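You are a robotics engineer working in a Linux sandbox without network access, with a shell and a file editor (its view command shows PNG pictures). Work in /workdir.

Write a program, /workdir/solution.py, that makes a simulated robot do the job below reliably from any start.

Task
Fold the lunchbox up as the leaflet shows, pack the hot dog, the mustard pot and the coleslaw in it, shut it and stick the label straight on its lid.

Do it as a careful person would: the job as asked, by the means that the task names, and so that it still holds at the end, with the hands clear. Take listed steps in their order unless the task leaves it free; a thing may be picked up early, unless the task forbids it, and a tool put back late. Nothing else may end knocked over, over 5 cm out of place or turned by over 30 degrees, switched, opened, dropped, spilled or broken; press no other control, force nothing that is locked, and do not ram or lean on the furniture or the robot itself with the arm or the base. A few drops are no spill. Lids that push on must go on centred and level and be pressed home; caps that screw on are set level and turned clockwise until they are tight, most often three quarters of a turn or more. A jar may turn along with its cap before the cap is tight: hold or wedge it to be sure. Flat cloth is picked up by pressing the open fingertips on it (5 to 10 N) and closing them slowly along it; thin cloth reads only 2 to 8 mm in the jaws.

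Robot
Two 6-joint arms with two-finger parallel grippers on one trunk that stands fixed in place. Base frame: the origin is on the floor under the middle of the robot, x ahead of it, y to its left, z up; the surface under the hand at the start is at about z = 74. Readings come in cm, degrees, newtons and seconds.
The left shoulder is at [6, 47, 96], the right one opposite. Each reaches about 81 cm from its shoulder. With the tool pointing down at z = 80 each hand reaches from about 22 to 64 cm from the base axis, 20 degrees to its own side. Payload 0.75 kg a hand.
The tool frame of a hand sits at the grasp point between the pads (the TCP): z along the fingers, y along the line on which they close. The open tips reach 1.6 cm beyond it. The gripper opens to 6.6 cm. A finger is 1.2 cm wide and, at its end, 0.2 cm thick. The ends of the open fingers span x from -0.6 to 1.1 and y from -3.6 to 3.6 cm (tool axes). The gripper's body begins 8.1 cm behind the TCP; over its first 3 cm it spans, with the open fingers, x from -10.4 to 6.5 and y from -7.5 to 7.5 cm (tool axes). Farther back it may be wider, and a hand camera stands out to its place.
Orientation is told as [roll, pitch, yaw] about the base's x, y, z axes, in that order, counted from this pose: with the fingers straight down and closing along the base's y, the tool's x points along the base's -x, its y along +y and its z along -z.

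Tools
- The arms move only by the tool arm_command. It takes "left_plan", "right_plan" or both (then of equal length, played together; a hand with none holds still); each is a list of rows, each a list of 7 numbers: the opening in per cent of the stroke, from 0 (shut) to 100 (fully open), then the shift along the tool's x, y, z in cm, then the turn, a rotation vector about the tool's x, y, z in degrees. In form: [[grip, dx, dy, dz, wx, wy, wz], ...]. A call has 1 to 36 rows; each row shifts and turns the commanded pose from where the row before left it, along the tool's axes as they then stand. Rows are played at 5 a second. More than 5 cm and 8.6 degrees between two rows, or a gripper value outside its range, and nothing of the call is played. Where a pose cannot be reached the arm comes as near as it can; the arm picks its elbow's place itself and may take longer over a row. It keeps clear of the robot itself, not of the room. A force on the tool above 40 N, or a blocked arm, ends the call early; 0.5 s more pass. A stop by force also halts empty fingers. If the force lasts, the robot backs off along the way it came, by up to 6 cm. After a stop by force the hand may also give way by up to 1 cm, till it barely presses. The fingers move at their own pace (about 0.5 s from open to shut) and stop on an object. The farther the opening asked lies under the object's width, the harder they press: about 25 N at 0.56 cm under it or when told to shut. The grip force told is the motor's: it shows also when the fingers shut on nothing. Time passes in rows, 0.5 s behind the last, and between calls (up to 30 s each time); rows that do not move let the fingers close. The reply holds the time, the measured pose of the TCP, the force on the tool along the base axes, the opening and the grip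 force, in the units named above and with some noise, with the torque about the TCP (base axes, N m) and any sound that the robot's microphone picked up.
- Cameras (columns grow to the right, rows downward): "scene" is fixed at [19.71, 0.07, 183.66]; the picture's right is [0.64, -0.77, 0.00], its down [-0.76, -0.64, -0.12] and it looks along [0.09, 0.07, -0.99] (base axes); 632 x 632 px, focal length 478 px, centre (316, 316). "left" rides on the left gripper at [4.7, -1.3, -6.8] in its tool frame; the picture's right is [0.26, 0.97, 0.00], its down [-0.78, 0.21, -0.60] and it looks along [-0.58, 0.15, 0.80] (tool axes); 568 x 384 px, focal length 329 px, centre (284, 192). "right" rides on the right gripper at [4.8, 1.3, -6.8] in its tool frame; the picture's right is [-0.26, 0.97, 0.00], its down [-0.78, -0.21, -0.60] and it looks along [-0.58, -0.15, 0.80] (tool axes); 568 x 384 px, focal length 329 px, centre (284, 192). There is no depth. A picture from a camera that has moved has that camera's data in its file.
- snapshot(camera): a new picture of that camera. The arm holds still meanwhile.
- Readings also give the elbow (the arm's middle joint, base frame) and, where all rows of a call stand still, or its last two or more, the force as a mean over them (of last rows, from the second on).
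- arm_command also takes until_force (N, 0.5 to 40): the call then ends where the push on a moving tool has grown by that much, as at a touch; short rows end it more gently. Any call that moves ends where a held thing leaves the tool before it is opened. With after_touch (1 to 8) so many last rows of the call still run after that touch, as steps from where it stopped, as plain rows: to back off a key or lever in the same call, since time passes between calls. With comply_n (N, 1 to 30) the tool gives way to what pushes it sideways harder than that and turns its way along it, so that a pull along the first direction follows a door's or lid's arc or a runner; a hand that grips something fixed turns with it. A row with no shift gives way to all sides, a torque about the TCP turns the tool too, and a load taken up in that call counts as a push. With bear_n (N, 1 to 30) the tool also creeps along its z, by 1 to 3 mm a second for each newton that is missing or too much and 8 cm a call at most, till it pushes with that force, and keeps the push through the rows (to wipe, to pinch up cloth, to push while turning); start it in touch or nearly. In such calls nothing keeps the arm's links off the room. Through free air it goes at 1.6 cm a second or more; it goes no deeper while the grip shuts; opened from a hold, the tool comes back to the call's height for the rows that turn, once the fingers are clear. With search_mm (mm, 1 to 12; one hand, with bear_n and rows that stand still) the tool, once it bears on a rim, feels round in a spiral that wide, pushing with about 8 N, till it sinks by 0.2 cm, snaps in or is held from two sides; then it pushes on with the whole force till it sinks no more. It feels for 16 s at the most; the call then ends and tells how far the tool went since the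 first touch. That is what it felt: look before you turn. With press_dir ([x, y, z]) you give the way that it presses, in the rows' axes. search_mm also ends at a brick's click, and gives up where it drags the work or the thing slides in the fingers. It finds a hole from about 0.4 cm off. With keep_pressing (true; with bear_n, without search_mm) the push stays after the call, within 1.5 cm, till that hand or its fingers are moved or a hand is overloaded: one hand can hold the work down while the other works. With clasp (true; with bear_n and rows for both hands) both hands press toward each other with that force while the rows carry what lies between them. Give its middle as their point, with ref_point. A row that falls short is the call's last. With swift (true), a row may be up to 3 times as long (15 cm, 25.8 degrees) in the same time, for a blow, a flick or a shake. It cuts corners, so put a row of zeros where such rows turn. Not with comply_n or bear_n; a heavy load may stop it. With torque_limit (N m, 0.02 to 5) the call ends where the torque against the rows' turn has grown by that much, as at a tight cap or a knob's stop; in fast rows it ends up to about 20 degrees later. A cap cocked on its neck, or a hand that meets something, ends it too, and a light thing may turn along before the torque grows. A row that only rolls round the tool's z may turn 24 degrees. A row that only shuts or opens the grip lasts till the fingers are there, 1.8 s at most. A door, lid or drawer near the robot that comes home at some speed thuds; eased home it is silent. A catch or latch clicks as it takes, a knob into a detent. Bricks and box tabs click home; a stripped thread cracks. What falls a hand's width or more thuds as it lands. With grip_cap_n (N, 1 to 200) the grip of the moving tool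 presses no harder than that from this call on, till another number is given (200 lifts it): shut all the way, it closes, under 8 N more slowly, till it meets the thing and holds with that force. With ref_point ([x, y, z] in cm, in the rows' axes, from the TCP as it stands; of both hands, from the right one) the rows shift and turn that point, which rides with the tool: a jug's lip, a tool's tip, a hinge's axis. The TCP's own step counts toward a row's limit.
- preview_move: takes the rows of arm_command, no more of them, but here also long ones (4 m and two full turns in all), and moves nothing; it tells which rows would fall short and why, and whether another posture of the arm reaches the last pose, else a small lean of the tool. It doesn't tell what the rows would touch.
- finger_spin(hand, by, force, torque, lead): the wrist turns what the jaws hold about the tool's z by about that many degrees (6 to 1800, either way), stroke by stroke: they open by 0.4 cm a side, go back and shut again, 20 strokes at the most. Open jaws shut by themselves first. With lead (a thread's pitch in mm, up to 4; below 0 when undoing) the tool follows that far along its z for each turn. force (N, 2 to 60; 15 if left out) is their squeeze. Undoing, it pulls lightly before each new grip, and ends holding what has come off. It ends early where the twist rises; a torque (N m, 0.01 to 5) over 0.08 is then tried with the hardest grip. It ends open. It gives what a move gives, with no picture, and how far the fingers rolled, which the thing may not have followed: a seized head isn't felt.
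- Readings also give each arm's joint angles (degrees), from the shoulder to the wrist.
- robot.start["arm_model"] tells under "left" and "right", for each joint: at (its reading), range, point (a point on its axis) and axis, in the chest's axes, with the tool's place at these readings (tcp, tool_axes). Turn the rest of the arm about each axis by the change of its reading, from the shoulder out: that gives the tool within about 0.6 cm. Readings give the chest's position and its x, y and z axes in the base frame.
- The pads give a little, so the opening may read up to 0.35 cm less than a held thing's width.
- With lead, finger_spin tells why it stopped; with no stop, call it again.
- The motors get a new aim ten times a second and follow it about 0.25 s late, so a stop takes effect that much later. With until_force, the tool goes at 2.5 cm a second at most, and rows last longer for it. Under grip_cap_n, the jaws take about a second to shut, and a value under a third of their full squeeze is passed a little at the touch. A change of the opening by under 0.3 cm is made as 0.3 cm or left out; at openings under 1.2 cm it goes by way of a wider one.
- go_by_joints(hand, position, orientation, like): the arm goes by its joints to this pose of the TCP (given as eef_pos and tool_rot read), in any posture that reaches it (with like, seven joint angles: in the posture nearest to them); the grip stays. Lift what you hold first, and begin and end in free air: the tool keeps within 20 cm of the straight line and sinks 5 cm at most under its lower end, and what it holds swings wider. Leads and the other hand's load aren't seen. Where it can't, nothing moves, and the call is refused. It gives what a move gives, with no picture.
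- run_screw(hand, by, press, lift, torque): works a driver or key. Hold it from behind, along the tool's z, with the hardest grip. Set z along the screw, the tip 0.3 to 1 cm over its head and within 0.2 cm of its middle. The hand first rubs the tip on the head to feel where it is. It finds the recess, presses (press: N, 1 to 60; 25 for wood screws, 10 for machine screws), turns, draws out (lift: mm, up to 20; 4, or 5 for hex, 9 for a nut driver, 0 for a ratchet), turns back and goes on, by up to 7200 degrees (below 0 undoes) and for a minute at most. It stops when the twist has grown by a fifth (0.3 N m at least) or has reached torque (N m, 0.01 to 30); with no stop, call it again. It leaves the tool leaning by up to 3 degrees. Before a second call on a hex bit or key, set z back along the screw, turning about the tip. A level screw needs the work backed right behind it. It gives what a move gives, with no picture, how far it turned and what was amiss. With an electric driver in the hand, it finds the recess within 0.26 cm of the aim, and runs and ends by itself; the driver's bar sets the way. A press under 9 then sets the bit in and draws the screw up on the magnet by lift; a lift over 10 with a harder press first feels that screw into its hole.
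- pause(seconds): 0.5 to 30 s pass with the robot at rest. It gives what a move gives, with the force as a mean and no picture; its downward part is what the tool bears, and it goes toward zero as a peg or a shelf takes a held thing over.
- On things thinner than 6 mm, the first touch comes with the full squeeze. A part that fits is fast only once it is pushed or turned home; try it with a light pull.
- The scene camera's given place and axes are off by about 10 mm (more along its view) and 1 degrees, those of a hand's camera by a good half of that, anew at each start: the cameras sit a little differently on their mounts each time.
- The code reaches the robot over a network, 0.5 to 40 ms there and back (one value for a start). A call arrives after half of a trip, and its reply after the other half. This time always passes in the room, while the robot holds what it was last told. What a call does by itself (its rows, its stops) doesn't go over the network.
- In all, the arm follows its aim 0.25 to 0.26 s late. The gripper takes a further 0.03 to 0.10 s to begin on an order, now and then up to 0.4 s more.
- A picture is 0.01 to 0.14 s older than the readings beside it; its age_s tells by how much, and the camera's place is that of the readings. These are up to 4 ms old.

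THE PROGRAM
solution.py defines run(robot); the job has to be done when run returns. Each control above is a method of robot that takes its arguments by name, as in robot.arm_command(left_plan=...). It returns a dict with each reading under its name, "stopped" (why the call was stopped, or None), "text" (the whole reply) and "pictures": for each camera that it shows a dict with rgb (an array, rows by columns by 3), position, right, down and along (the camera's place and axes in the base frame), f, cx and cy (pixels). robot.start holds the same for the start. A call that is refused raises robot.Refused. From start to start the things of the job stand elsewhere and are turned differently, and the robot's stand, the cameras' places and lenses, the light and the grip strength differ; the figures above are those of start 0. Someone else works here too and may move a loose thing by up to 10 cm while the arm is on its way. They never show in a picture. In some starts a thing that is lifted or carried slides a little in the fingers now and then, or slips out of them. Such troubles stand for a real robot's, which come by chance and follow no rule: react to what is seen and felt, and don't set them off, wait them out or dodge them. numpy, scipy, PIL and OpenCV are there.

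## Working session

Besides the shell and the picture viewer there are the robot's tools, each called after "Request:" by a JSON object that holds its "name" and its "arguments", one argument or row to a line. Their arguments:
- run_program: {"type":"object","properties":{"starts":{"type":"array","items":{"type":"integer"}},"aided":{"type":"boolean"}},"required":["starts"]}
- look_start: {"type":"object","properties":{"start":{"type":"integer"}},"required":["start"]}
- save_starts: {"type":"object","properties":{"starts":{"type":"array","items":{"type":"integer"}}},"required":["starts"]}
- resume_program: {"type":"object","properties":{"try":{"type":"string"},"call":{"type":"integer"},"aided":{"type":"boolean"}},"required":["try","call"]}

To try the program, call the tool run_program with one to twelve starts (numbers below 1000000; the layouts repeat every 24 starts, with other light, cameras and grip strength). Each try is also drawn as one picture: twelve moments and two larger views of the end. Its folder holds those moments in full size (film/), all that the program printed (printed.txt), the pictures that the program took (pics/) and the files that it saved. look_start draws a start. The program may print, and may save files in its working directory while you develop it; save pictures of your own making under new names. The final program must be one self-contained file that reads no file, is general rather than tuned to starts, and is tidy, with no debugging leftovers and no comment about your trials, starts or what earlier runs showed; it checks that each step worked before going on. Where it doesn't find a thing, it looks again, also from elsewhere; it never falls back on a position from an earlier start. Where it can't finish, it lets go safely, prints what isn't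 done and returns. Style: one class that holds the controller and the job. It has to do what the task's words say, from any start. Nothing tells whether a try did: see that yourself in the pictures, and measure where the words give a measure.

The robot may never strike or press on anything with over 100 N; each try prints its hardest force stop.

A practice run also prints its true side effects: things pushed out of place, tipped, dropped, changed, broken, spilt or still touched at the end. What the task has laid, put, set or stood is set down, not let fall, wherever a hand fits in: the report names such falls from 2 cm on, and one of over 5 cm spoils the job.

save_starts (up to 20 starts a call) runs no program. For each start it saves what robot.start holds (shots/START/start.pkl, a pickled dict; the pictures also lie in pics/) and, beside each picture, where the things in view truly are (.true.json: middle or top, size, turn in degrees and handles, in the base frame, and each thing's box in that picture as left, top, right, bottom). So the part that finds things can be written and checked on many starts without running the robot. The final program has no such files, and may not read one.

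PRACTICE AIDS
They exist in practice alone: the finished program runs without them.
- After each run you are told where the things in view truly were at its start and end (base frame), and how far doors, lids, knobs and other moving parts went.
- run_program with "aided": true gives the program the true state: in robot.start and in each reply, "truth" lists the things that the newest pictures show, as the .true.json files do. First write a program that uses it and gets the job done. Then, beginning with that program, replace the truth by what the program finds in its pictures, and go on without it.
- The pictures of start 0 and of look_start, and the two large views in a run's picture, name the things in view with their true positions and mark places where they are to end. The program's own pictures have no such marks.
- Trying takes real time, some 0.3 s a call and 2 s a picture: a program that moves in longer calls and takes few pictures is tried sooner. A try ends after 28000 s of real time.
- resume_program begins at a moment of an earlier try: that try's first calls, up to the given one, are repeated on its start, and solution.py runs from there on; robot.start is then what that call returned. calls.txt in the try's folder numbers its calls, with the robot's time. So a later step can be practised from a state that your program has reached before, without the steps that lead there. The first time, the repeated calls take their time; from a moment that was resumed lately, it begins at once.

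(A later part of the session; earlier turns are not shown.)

```bash
cd /workdir; wc -l src/*.py; cat src/p0.py; cat src/p1.py
```

```text
  1788 src/final.py
   351 src/p0.py
   250 src/p1.py
   310 src/p2.py
   108 src/p3.py
   484 src/p4.py
   285 src/p5.py
  3576 total
"""Fold the lunchbox, pack it, shut it and label it.

Units are cm, degrees and newtons. The box frame lies on the table under the middle of the box's floor,
with x toward the lid's hinge and y to the left. A place is (x, y, yaw) in the base frame.
"""
import heapq
import itertools
import re
from collections import Counter, namedtuple
from functools import partial
from types import SimpleNamespace

import cv2
import numpy as np
from scipy.ndimage import minimum_filter1d
from scipy.optimize import least_squares
from scipy.spatial import ConvexHull, cKDTree
from scipy.spatial.transform import Rotation

# p is the middle between the ends of the fingers; push is a force that the hand is to exert there.
Pose = namedtuple('Pose', 'p R gap push')
Block = namedtuple('Block', 'centre R size radius')
Panel = namedtuple('Panel', 'parent pivot axis outline')

HANDS = ('left', 'right')
SIDE = {'left': 1, 'right': -1}
OTHER = {'left': 'right', 'right': 'left'}
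TABLE = 74.0
UP = np.array([0.0, 0.0, 1.0])
ZERO = np.zeros(3)

SHOULDER = {hand: np.array([6.0, 47.0 * SIDE[hand], 96.0]) for hand in HANDS}
UPPER_ARM, FOREARM, HAND_LENGTH, CRANK = 30.59, 30.0, 19.97, 11.24
JOINT_RANGE = np.array([[-172, 172], [-101, 67], [25, 175], [-172, 172], [-102, 123], [-172, 172]])
JOINT_SIGN = {'left': np.array([-1, 1, 1, -1, 1, -1]), 'right': np.ones(6)}
JOINT_GIVE = np.array([.3, .25, .18, .5, .6, 1.0])  # degrees per N m
STROKE = 6.6
TIP = np.array([0.4, 0.0, 1.6])
CAMERA = {hand: np.array([4.75, -1.27 * SIDE[hand], -6.81]) for hand in HANDS}
GAZE = {hand: np.array([-.448, .11 * SIDE[hand], .887]) for hand in HANDS}  # between the fingertips

FOOD = {'hot dog': (16.6, 5.4, 3.6), 'coleslaw': (5.6, 5.6, 3.4), 'mustard pot': (4.4, 4.4, 2.7)}
# x and y at which each is set down in the box, and the hand's azimuth and tilt there
PACKING = {'hot dog': (-.2, 0, 90, -15), 'coleslaw': (-2.25, 3.6, 0, 14), 'mustard pot': (-2, -4, 0, 14)}
WALL, LID, LABEL_HEIGHT, LABEL_Y = 6.45, 12.5, 7.5, -2.0

# Places to which the box is brought so that both arms reach what they have to.
BLANK_PLACE = np.array([30.2, 6.6, 0])
PACKING_PLACE = np.array([38.0, 12, 0])
LID_PLACE = np.array([38.0, 6, 0])

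FURNITURE = {
    'table': Block(np.array([40, 0, TABLE - 10]), np.eye(3), np.array([200, 300, 20]), 0),
    'stand': Block(np.array([-1, 0, 82.3]), np.eye(3), np.array([38.6, 132, 2.4]), 0),
    'leaflet': Block(np.array([71.5, 5, 86]), Rotation.from_euler('y', .35).as_matrix(), np.array([6, 46, 32]), 0),
}


def sin(angle):
    return np.sin(np.radians(angle))


def cos(angle):
    return np.cos(np.radians(angle))


def rot_x(angle):
    c, s = cos(angle), sin(angle)
    return np.array([[1, 0, 0], [0, c, -s], [0, s, c]])


def rot_y(angle):
    c, s = cos(angle), sin(angle)
    return np.array([[c, 0, s], [0, 1, 0], [-s, 0, c]])


def rot_z(angle):
    c, s = cos(angle), sin(angle)
    return np.array([[c, -s, 0], [s, c, 0], [0, 0, 1]])


def rot_vector(vector):
    return Rotation.from_rotvec(vector, degrees=True).as_matrix()


def turn_between(first, second):
    return Rotation.from_matrix(first.T @ second).as_rotvec(degrees=True)


def norm(vector):
    return np.linalg.norm(vector, axis=-1)


def aim(azimuth, tilt, roll=0):
    """Tool axes for fingers that point toward the azimuth, tilted from straight down."""
    return rot_z(azimuth) @ rot_y(180 - tilt) @ rot_z(roll)


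def to_world(place, points):
    return np.asarray(points) @ rot_z(place[2]).T + [place[0], place[1], TABLE]


def to_local(place, points):
    return (np.asarray(points) - [place[0], place[1], TABLE]) @ rot_z(place[2])


def pose_at(point, R, gap=0.0, finger=0, push=ZERO):
    """The pose that has one fingertip (finger = 1 or -1), or the middle of both (0), at the point."""
    return Pose(np.asarray(point) - finger * R[:, 1] * (gap / 2 + .1), R, gap, push)


def shifted(pose, shift=ZERO, gap=None, push=ZERO):
    return Pose(pose.p + shift, pose.R, pose.gap if gap is None else gap, push)


def raised(pose, height, gap=None):
    return shifted(pose, height * UP, gap)


def pressed(pose, force):
    return shifted(pose, push=-force * UP)


def blend(a, b, share):
    return Pose(a.p + (b.p - a.p) * share, a.R @ rot_vector(turn_between(a.R, b.R) * share),
                a.gap + (b.gap - a.gap) * share, a.push + (b.push - a.push) * share)


def arm_chain(hand, joints):
    """The TCP, the tool axes, and a point on and the direction of each joint's axis."""
    waist = rot_z(joints[0])
    elbow = SHOULDER[hand] + waist @ rot_y(joints[1] + CRANK)[:, 2] * UPPER_ARM
    forearm = waist @ rot_y(joints[1] + joints[2]) @ rot_z(joints[3])
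    wrist = elbow + forearm[:, 2] * FOREARM
    R = forearm @ rot_y(joints[4]) @ rot_z(joints[5])
    points = np.array([SHOULDER[hand], SHOULDER[hand], elbow, wrist, wrist, wrist])
    axes = np.array([UP, waist[:, 1], waist[:, 1], forearm[:, 2], forearm[:, 1], R[:, 2]])
    return wrist + R[:, 2] * HAND_LENGTH, R, points, axes


def forward(hand, joints):
    return arm_chain(hand, joints)[:2]


def inverse(hand, tcp, R):
    wrist = tcp - R[:, 2] * HAND_LENGTH - SHOULDER[hand]
    reach = norm(wrist)
    if not 5 < reach < UPPER_ARM + FOREARM:
        raise ValueError(f'the {hand} arm cannot reach that far')
    waist = np.degrees(np.arctan2(wrist[1], wrist[0]))
    shoulder = np.degrees(np.arctan2(norm(wrist[:2]), wrist[2]) - np.arccos(
        (UPPER_ARM ** 2 + reach ** 2 - FOREARM ** 2) / (2 * UPPER_ARM * reach))) - CRANK
    elbow = 180 + CRANK - np.degrees(np.arccos(
        (UPPER_ARM ** 2 + FOREARM ** 2 - reach ** 2) / (2 * UPPER_ARM * FOREARM)))
    rest = (rot_z(waist) @ rot_y(shoulder + elbow)).T @ R
    return np.r_[waist, shoulder, elbow, np.degrees([np.arctan2(rest[1, 2], rest[0, 2]),
                                                     np.arccos(np.clip(rest[2, 2], -1, 1)),
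                                                     np.arctan2(rest[2, 1], -rest[2, 0])])]


def arm_statics(hand, joints):
    """The TCP's lever about each joint, and the torque of the arm's weight on it (N m)."""
    tcp, R, points, axes = arm_chain(hand, joints)
    shoulder, elbow, wrist = points[1:4]
    torque = np.zeros(6)
    for last, mass, centre in ((2, .8, .3 * shoulder + .7 * elbow), (3, .75, .4 * elbow + .6 * wrist),
                               (6, .9, wrist + 7 * R[:, 2] - 1.2 * R[:, 0])):
        torque[:last] -= mass * .0981 * np.cross(axes, centre - points)[:last, 2]
    return np.cross(axes, tcp - points), torque


def lattice(*axes):
    return np.stack(np.meshgrid(*axes, indexing='ij'), -1).reshape(-1, len(axes)).astype(float)


def wire_frame(corners):
    """Points along the edges of a convex body."""
    edges = {pair for face in ConvexHull(corners).simplices for pair in itertools.combinations(sorted(face), 2)}
    points = [np.linspace(corners[a], corners[b], 2 + int(norm(corners[a] - corners[b]) / 1.8)) for a, b in edges]
    return np.unique(np.vstack(points).round(2), axis=0)


def hand_shape(hand):
    """Points on the gripper, seen from the fingertips, how they move with the opening, and its parts."""
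    finger = np.vstack([lattice((-.1, .9), (0, .2), (1.6,)), lattice((-1.9, 2.4), (.3, 2.7), (-4.3,)),
                        lattice((-2.8, 2.6), (0, 4.1), (-7.6,))])
    parts = [(finger, 1), (finger * [1, -1, 1], -1),
             (lattice((-3.2, 2.6), (-7.5, 7.5), (-8.3, -11.5)), 0),
             (lattice((-3, 3), (-3.5, 3.5), (-11.5, -22)), 0),
             (lattice((-2.1, 2.1), (-2.1, 2.1), (-1.5, 1.3)) @ rot_y(25).T + [-8, 0, -11], 0),
             (lattice((-6.5, -3), (-1.3, 1.3), (-11.5, -13.5)), 0),
             (lattice((4.2, 6.5), (-1.1, 1.1), (-6.5, -9.5)) - [0, 1.4 * SIDE[hand], 0], 0)]
    wires = [(wire_frame(corners) - TIP, side) for corners, side in parts]
    return (np.vstack([wire for wire, _ in wires]),
            np.vstack([np.tile([0, side / 2, 0], (len(wire), 1)) for wire, side in wires]),
            np.cumsum([len(wire) for wire, _ in wires[:-1]]))


HAND_SHAPE = {hand: hand_shape(hand) for hand in HANDS}


def hand_points(hand, pose):
    points, opening, _ = HAND_SHAPE[hand]
    return (points + opening * pose.gap) @ pose.R.T + pose.p


def block_at(place, size, foot=0.0, radius=0.0):
    return Block(to_world(place, [0, 0, foot + size[2] / 2]), rot_z(place[2]), np.array(size), radius)


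def block_distance(block, points):
    """The least signed distance of the points from a block with rounded upright edges."""
    over = abs((points - block.centre) @ block.R) - block.size / 2
    if block.radius:
        flat = over[:, :2] + block.radius
        over = np.c_[norm(np.maximum(flat, 0)) + np.minimum(flat.max(1), 0) - block.radius, over[:, 2]]
    return (norm(np.maximum(over, 0)) + np.minimum(over.max(1), 0)).min()


def block_rim(block):
    rim = lattice(np.linspace(-1, 1, 9), np.linspace(-1, 1, 5), (0,))
    rim = rim[abs(rim).max(1) == 1]
    if block.radius:
        rim /= norm(rim)[:, None]
    return rim * block.size / 2 @ block.R.T + block.centre


def food_block(name, place):
    return block_at(place, FOOD[name], radius=0 if name == 'hot dog' else FOOD[name][0] / 2)


def blank_panels():
    """The panels of the flat blank, parents first. Each folds up about its axis through its pivot."""
    def across(*half):
        return [*half, *((x, -y) for x, y in half[::-1])]

    panels = {
        'floor': Panel(None, (0, 0), (0, 0), across((6.4, 10.32), (-6.4, 10.32))),
        'front': Panel('floor', (-6.4, 0), (0, 1), across((-6.4, 10), (-12.7, 10))),
        'back': Panel('floor', (6.4, 0), (0, -1), across((12.7, 10), (6.4, 10))),
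        'lid': Panel('back', (12.7, 0), (0, -1), across((25.2, 9.2), (12.7, 9.2))),
        'flap': Panel('lid', (25.2, 0), (0, -1), across((30.9, 6.5), (30.25, 8.05), (28.7, 8.7), (25.2, 8.7))),
    }
    for hand, side in SIDE.items():
        for name, parent, outline in (
                ('front ear', 'front', [(-6.7, 10), (-6.9, 15.9), (-11, 15.9), (-12.3, 13.4), (-12.5, 10)]),
                ('back ear', 'back', [(12.5, 10), (12.3, 13.4), (11, 15.9), (6.9, 15.9), (6.7, 10)]),
                ('outer', 'floor', [(6.5, 10.32), (6.5, 16.62), (-6.5, 16.62), (-6.5, 10.32)]),
                ('top', f'{hand} outer', [(6.2, 16.62), (6.2, 17.32), (-6.2, 17.32), (-6.2, 16.62)]),
                ('inner', f'{hand} top', [(6.15, 17.32), (5.85, 23.4), (-5.85, 23.4), (-6.15, 17.32)]),
                ('wing', 'lid', [(24.5, 9.2), (22.7, 14.55), (18.6, 14.55), (16.27, 13.35), (13.96, 11.34),
                                 (13, 9.2)])):
            outline = [(x, side * y) for x, y in outline][::side]
            panels[f'{hand} {name}'] = Panel(parent, (0, outline[0][1]), (side, 0), outline)
    return panels


PANELS = blank_panels()


def panel_marks(name):
    """Sample points on a panel's face and edges, and the half planes that bound it."""
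    def on_hinge(panel, *ends):
        return panel.parent and all(abs((end - panel.pivot) @ panel.axis[::-1]) < .01 for end in ends)

    corners = np.array(PANELS[name].outline, float)
    sides = np.roll(corners, -1, 0) - corners
    normals = sides[:, ::-1] * [1, -1] / norm(sides)[:, None]
    bounds = (normals * corners).sum(1)
    low, size = corners.min(0), np.ptp(corners, axis=0)
    counts = np.ceil(size / 1.6)
    face = low + (lattice(*map(np.arange, counts)) + .5) * size / counts
    face = face[(face @ normals.T < bounds).all(1)]
    rim = []
    for start, side in zip(corners, sides):
        if not any(on_hinge(child, start, start + side) for child in PANELS.values() if child.parent == name):
            count = int(np.ceil(norm(side)))
            crease = bool(on_hinge(PANELS[name], start, start + side))
            rim += [[*(start + side * (k + .5) / count), 0, *(side / count), 0, crease] for k in range(count)]
    rim = np.reshape(rim, (-1, 7))
    return SimpleNamespace(face=np.c_[face, np.zeros(len(face))], area=np.prod(size / counts),
                           rim=rim[:, :3], along=rim[:, 3:6], crease=rim[:, 6] > 0,
                           normals=normals, bounds=bounds, middle=np.r_[low + size / 2, 0], size=np.r_[size, .3])


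MARKS = {name: panel_marks(name) for name in PANELS}


def panel_frames(angles):
    """Each panel's rotation and shift from the flat blank into the box frame."""
    frames = {}
    for name, panel in PANELS.items():
        angle = angles.get(name, 0.0)
        if panel.parent:
            R, shift = frames[panel.parent]
            pivot = np.r_[panel.pivot, 0]
            fold = rot_x(panel.axis[0] * angle) if panel.axis[0] else rot_y(panel.axis[1] * angle)
        else:
            R, shift, pivot, fold = np.eye(3), .15 * UP, np.array([-6.4, 0, 0]), rot_y(-angle)
        frames[name] = R @ fold, shift + R @ (pivot - fold @ pivot)
    return frames


def blank_outline():
    """Points and outward normals along those edges of the flat blank that border on the table."""
    lines = [[(30.9, 0), (30.9, 6.5), (30.6, 7.63), (29.82, 8.42), (28.7, 8.7), (25.3, 8.7)],
             [(24.5, 9.3), (22.7, 14.55), (18.6, 14.55), (17.4, 14.0), (16.27, 13.35), (15.07, 12.39),
              (13.96, 11.34), (13.4, 10.35)],
             [(12.5, 10.4), (12.3, 13.4), (11.0, 15.9), (6.9, 15.9)],
             [(6.15, 17.3), (5.85, 23.4), (4.6, 23.4)], [(2.2, 23.4), (-2.2, 23.4)],
             [(-4.6, 23.4), (-5.85, 23.4), (-6.15, 17.3)],
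             [(-6.9, 15.9), (-11, 15.9), (-12.3, 13.4), (-12.5, 10.2)], [(-12.7, 9.9), (-12.7, 1.3)]]
    rows = []
    for line in map(np.array, lines):
        for start, side in zip(line, np.diff(line, axis=0)):
            count = max(1, int(norm(side) / .5))
            normal = side[::-1] * [1, -1] / norm(side)
            rows += [[*(start + side * (k + .5) / count), 0, *normal, 0] for k in range(count)]
    rows = np.vstack([rows, np.array(rows) * [1, -1, 1, 1, -1, 1]])
    return rows[:, :3], rows[:, 3:]


OUTLINE, OUTWARD = blank_outline()


def ramp(values, low, high):
    return np.clip((values - low) / (high - low), 0, 1)


def contrast(figure, ground):
    return figure / figure.sum() - ground / ground.sum()


def blur(image, sigma):
    return cv2.GaussianBlur(image, (0, 0), sigma)


def grow(image, pixels):
    return cv2.dilate(image, np.ones((2 * round(pixels) + 1,) * 2, np.uint8))


def project(camera, points):
    local = (points - camera.position) @ camera.R
    return local[..., :2] / np.maximum(local[..., 2:], .01) * camera.focal + camera.centre


def sample(image, pixels):
    pixels = np.clip(pixels, -9, 9999).astype(np.float32)
    return cv2.remap(image, pixels[..., 0], pixels[..., 1], cv2.INTER_LINEAR)


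class LunchboxPacker:
    """The controller of the two arms, the eyes, and the job."""

    def __init__(self, robot):
        self.robot = robot
        self.reading = robot.start
        self.offset = {hand: np.zeros(6) for hand in HANDS}
        self.mount = {hand: np.zeros(7) for hand in HANDS}
        self.scene_camera = None
        self.command = {hand: self.joints(hand) for hand in HANDS}
        self.wanted = {hand: self.joints(hand) for hand in HANDS}
        self.lead = {hand: np.zeros(6) for hand in HANDS}
        self.bias = {hand: np.zeros(6) for hand in HANDS}
        self.goal = {hand: self.measured(hand) for hand in HANDS}
        self.clicks = 0
        self.box = None
        self.angles = dict.fromkeys(PANELS, 0.0)
        self.unsure = {}
        self.hold = None
        self.carried = None
        self.food = {}
        self.label = None
        self.done = set()
        self.tries = Counter()

    # ---- Arm control

    def call(self, name, **arguments):
        try:
            reply = getattr(self.robot, name)(**arguments)
        except self.robot.Refused as refusal:
            raise RuntimeError(f'{name} was refused: {refusal}') from refusal
        if 'left_eef_pos' in reply:
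            self.reading = reply
        self.clicks += sum(line.count('click') for line in reply['text'].splitlines() if 'heard' in line)
        return reply

    def joints(self, hand):
        """The joint readings, sharpened by the finer reading of the TCP."""
        joints = np.delete(self.reading[f'{hand}_joint angles'], 2) * JOINT_SIGN[hand]
        miss = self.reading[f'{hand}_eef_pos'] - forward(hand, joints)[0]
        joints[:3] += np.degrees(np.linalg.lstsq(arm_statics(hand, joints)[0][:3].T, miss, rcond=.05)[0])
        return joints

    def pose_of(self, hand, joints, gap):
        tcp, R = forward(hand, joints + self.offset[hand])
        return pose_at(tcp + R @ TIP, R, gap)

    def measured(self, hand):
        return self.pose_of(hand, self.joints(hand), self.reading[f'{hand}_finger_gap'])

    def solve(self, hand, pose):
        """The joint readings at which the hand has the pose, leaning it off a stretched wrist."""
        joints = inverse(hand, pose.p - pose.R @ TIP, pose.R)
        if joints[4] < 10 + self.offset[hand][4]:
            joints[4] = 10 + self.offset[hand][4]
            R = forward(hand, joints)[1]
            joints = inverse(hand, pose.p - R @ TIP, R)
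        joints -= self.offset[hand]
        if (joints < JOINT_RANGE[:, 0]).any() or (joints > JOINT_RANGE[:, 1]).any():
            raise ValueError(f'the {hand} arm would be at the end of a joint')
        return joints

    def drive(self, hand, pose):
        """The joint command that makes up for friction and sag and gives the pose's push."""
        joints = self.solve(hand, pose)
        levers, weight = arm_statics(hand, joints)
        friction = np.array([.17, .55 + .08 * abs(weight[1]), .45 + .035 * abs(weight[2]), .2, .3, .2])
        sag = weight * [0, .14, .12, .15, .3, 0] + [0, .22, 0, 0, -.1, 0]
        self.lead[hand] = np.clip(self.lead[hand] + 12 * (joints - self.wanted[hand]), -1, 1)
        self.wanted[hand] = joints
        return joints + self.lead[hand] * friction - sag + self.bias[hand] + JOINT_GIVE * (levers @ pose.push) / 100

    def anchor(self, hand, pose):
        """Command the pose outright, so that the relative rows that follow have a known origin."""
        joints = self.drive(hand, pose)
        tcp, R = forward(hand, joints)
        self.call('go_by_joints', hand=hand, position=tcp.tolist(),
                  orientation=Rotation.from_matrix(R * [-1, 1, -1]).as_euler('xyz', degrees=True).tolist(),
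                  like=np.insert(joints * JOINT_SIGN[hand], 2, 0).tolist())
        self.command[hand] = joints
        self.goal[hand] = pose._replace(gap=self.goal[hand].gap)

    def row(self, hand, pose):
        joints = self.drive(hand, pose)
        origin, axes = forward(hand, self.command[hand])
        tcp, R = forward(hand, joints)
        while norm(tcp - origin) > 4.9 or norm(turn_between(axes, R)) > 8.5:
            joints = .1 * self.command[hand] + .9 * joints
            tcp, R = forward(hand, joints)
        self.command[hand], self.goal[hand] = joints, pose
        return np.r_[np.clip(pose.gap / STROKE * 100, 0, 100), (tcp - origin) @ axes, turn_between(axes, R)].tolist()

    def play(self, tracks, **options):
        """Play a list of poses for each hand, one pose a row."""
        length = max(map(len, tracks.values()))
        tracks = {hand: track + track[-1:] * (length - len(track)) for hand, track in tracks.items()}
        first = restarts = 0
        while first < length:
            plans = {f'{hand}_plan': [self.row(hand, pose) for pose in track[first:first + 36]]
                     for hand, track in tracks.items()}
            reply = self.call('arm_command', **plans, **options)
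            trouble = reply['stopped'] or ('out of reach' if 'out of reach' in reply['text'] else '')
            stop_row = re.search(r'row (\d+)', trouble)
            if not trouble:
                first += 36
            elif 'left the tool' in trouble and restarts < 3:
                # Card that gives way between the fingers is reported like a lost grip.
                restarts += 1
                first = min(length, first + (int(stop_row.group(1)) if stop_row else 36)) - 1
                for hand in HANDS:
                    self.anchor(hand, tracks[hand][first] if hand in tracks else self.goal[hand])
            else:
                for hand in HANDS:
                    self.command[hand] = self.wanted[hand] = self.joints(hand)
                    self.goal[hand] = self.measured(hand)._replace(gap=self.goal[hand].gap)
                raise RuntimeError(trouble)

    def move(self, ways, speed=12.0, dwell=0, **options):
        """Move the hands together in straight lines through their lists of poses."""
        tracks = {hand: [] for hand in ways}
        start = {hand: self.goal[hand] for hand in ways}
        for leg in range(max(map(len, ways.values()))):
            end = {hand: way[min(leg, len(way) - 1)] for hand, way in ways.items()}
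            rows = int(np.ceil(max(max(norm(end[hand].p - start[hand].p) / (.2 * speed),
                                       norm(turn_between(start[hand].R, end[hand].R)) / 4.8,
                                       norm(end[hand].push - start[hand].push) / 5, .1) for hand in ways)))
            for hand in ways:
                tracks[hand] += [blend(start[hand], end[hand], (k + 1) / rows) for k in range(rows)]
            start = end
        for hand, track in tracks.items():
            for pose in track:
                self.solve(hand, pose)
        self.play({hand: track + track[-1:] * dwell for hand, track in tracks.items()}, **options)

    def go(self, hand, *way, **options):
        self.move({hand: way}, **options)

    def grip(self, hand, gap, **options):
        self.go(hand, self.goal[hand]._replace(gap=gap), dwell=3, **options)
        return self.measured(hand).gap

    def trim(self, hand):
        """Aim beyond the goal by as much as a load keeps the soft joints short of it."""
        self.bias[hand] = np.clip(self.bias[hand] + .8 * (self.wanted[hand] - self.joints(hand)), -2.5, 2.5)

    # ---- Getting about

    def surroundings(self, *without):
        """Everything that stands around the box, as blocks."""
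        blocks = {**FURNITURE, **{name: food_block(name, place) for name, place in self.food.items()}}
        if self.label is not None:
            middle = to_world(self.label, [2.66, 0, 0])
            blocks['feeder'] = block_at((*middle[:2], self.label[2]), (11.8, 12, LABEL_HEIGHT))
            blocks['label'] = block_at(self.label, (11.4, 7.6, .1), LABEL_HEIGHT)
        return [block for name, block in blocks.items() if name not in without]

    def card_blocks(self, place=None):
        place = self.box if place is None else place
        return [Block(to_world(place, R @ MARKS[name].middle + shift), rot_z(place[2]) @ R, MARKS[name].size, 0)
                for name, (R, shift) in panel_frames(self.angles).items()]

    def room(self, hand, pose, blocks):
        """How far (up to 4 cm) the hand would be from the blocks; far below zero if out of reach."""
        try:
            self.solve(hand, pose)
        except ValueError:
            return -99.0
        return self.clearance(hand_points(hand, pose), blocks)

    def strain(self, hand, pose):
        """Grows from 0 to 1 as the wrist is rolled to the end of its range."""
        return (abs(self.solve(hand, pose)[[3, 5]]).max() / JOINT_RANGE[5, 1]) ** 4

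    @staticmethod
    def clearance(points, blocks):
        low, high = points.min(0), points.max(0)
        return min([4.0] + [block_distance(block, points) for block in blocks if (
            abs(2 * block.centre - low - high) < abs(block.R) @ block.size + high - low + 8).all()])

    def sweep(self, hand, start, end):
        """The rows of a move that is straight in the joints."""
        first, last = self.solve(hand, start), self.solve(hand, end)
        rough = [forward(hand, joints) for joints in np.linspace(first, last, 7)]
        rows = 1 + int(6 * max(max(norm(b[0] - a[0]) / 3.2, norm(turn_between(a[1], b[1])) / 6)
                               for a, b in zip(rough, rough[1:])))
        return [self.pose_of(hand, first + (last - first) * share, start.gap + (end.gap - start.gap) * share)
                for share in np.linspace(0, 1, rows + 1)[1:-1]] + [end]

    def route(self, hand, end, other):
        """Rows to the pose that keep clear of all that is known and of the other hand's pose."""
        start = shifted(self.goal[hand])
        blocks = self.surroundings() + self.card_blocks()
        neighbour = cKDTree(hand_points(OTHER[hand], other))

        def clear(pose):
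            points = hand_points(hand, pose)
            return min(self.clearance(points, blocks), neighbour.query(points, distance_upper_bound=6)[0].min() - 1.5)

        def cost(track):
            shortfall = max(min(2, *(room - .2 + .15 * norm(pose.p - at.p) for at, room in ends)) - clear(pose)
                            for pose in track)
            return len(track) + 200 * max(0, shortfall)

        ends = [(pose, clear(pose)) for pose in (start, end)]
        outward = np.array([0, SIDE[hand], .4])
        nodes = [start, end, self.parked(hand)]
        for pose in (start, end):
            detours = (4 * UP, 9 * UP, 16 * UP, -6 * pose.R[:, 2], 7 * outward, 15 * outward,
                       [-5, 0, 7], [-5, 10 * SIDE[hand], 12], (TABLE + 32 - pose.p[2]) * UP)
            nodes += [node for node in map(partial(shifted, pose), detours) if self.room(hand, node, blocks) > 1]
        queue, ticket, reached = [(0, 0, 0, 0, None, [])], itertools.count(1), set()
        while True:
            _, _, spent, node, origin, rows = heapq.heappop(queue)
            if node in reached:
                continue
            ahead = norm(nodes[node].p - end.p) / 3.2
            if origin is not None:
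                leg = self.sweep(hand, nodes[origin], nodes[node])
                spent += 2 + cost(leg + [blend(a, b, .5) for a, b in zip([nodes[origin]] + leg, leg)]) / 2
                heapq.heappush(queue, (spent + ahead, next(ticket), spent, node, None, rows + leg))
            elif node == 1:
                return rows
            else:
                reached.add(node)
                for k, pose in enumerate(nodes):
                    least = sum(max(norm(a.p - b.p) / 3.2, norm(turn_between(a.R, b.R)) / 6)
                                for a, b in ((nodes[node], pose), (pose, end)))
                    heapq.heappush(queue, (spent + 1.3 * least + 5 * (k != 1), next(ticket), spent, k, node, rows))

    def travel(self, ends):
        """Bring the hands to their poses through free air, together where they stay well apart."""
        tracks, poses = {}, dict(self.goal)
        for hand, end in ends.items():
            tracks[hand] = self.route(hand, end, poses[OTHER[hand]])
            poses[hand] = end
        if len(tracks) == 2:
            for k in range(max(map(len, tracks.values()))):
                left, right = (hand_points(hand, tracks[hand][min(k, len(tracks[hand]) - 1)]) for hand in HANDS)
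                if cKDTree(left).query(right, distance_upper_bound=5)[0].min() < 4:
                    for hand, track in tracks.items():
                        self.play({hand: track})
                    return
        if tracks:
            self.play(tracks)

    @staticmethod
    def parked(hand):
        return pose_at([30, 44 * SIDE[hand], 98], aim(-25 * SIDE[hand], 10), STROKE)
```

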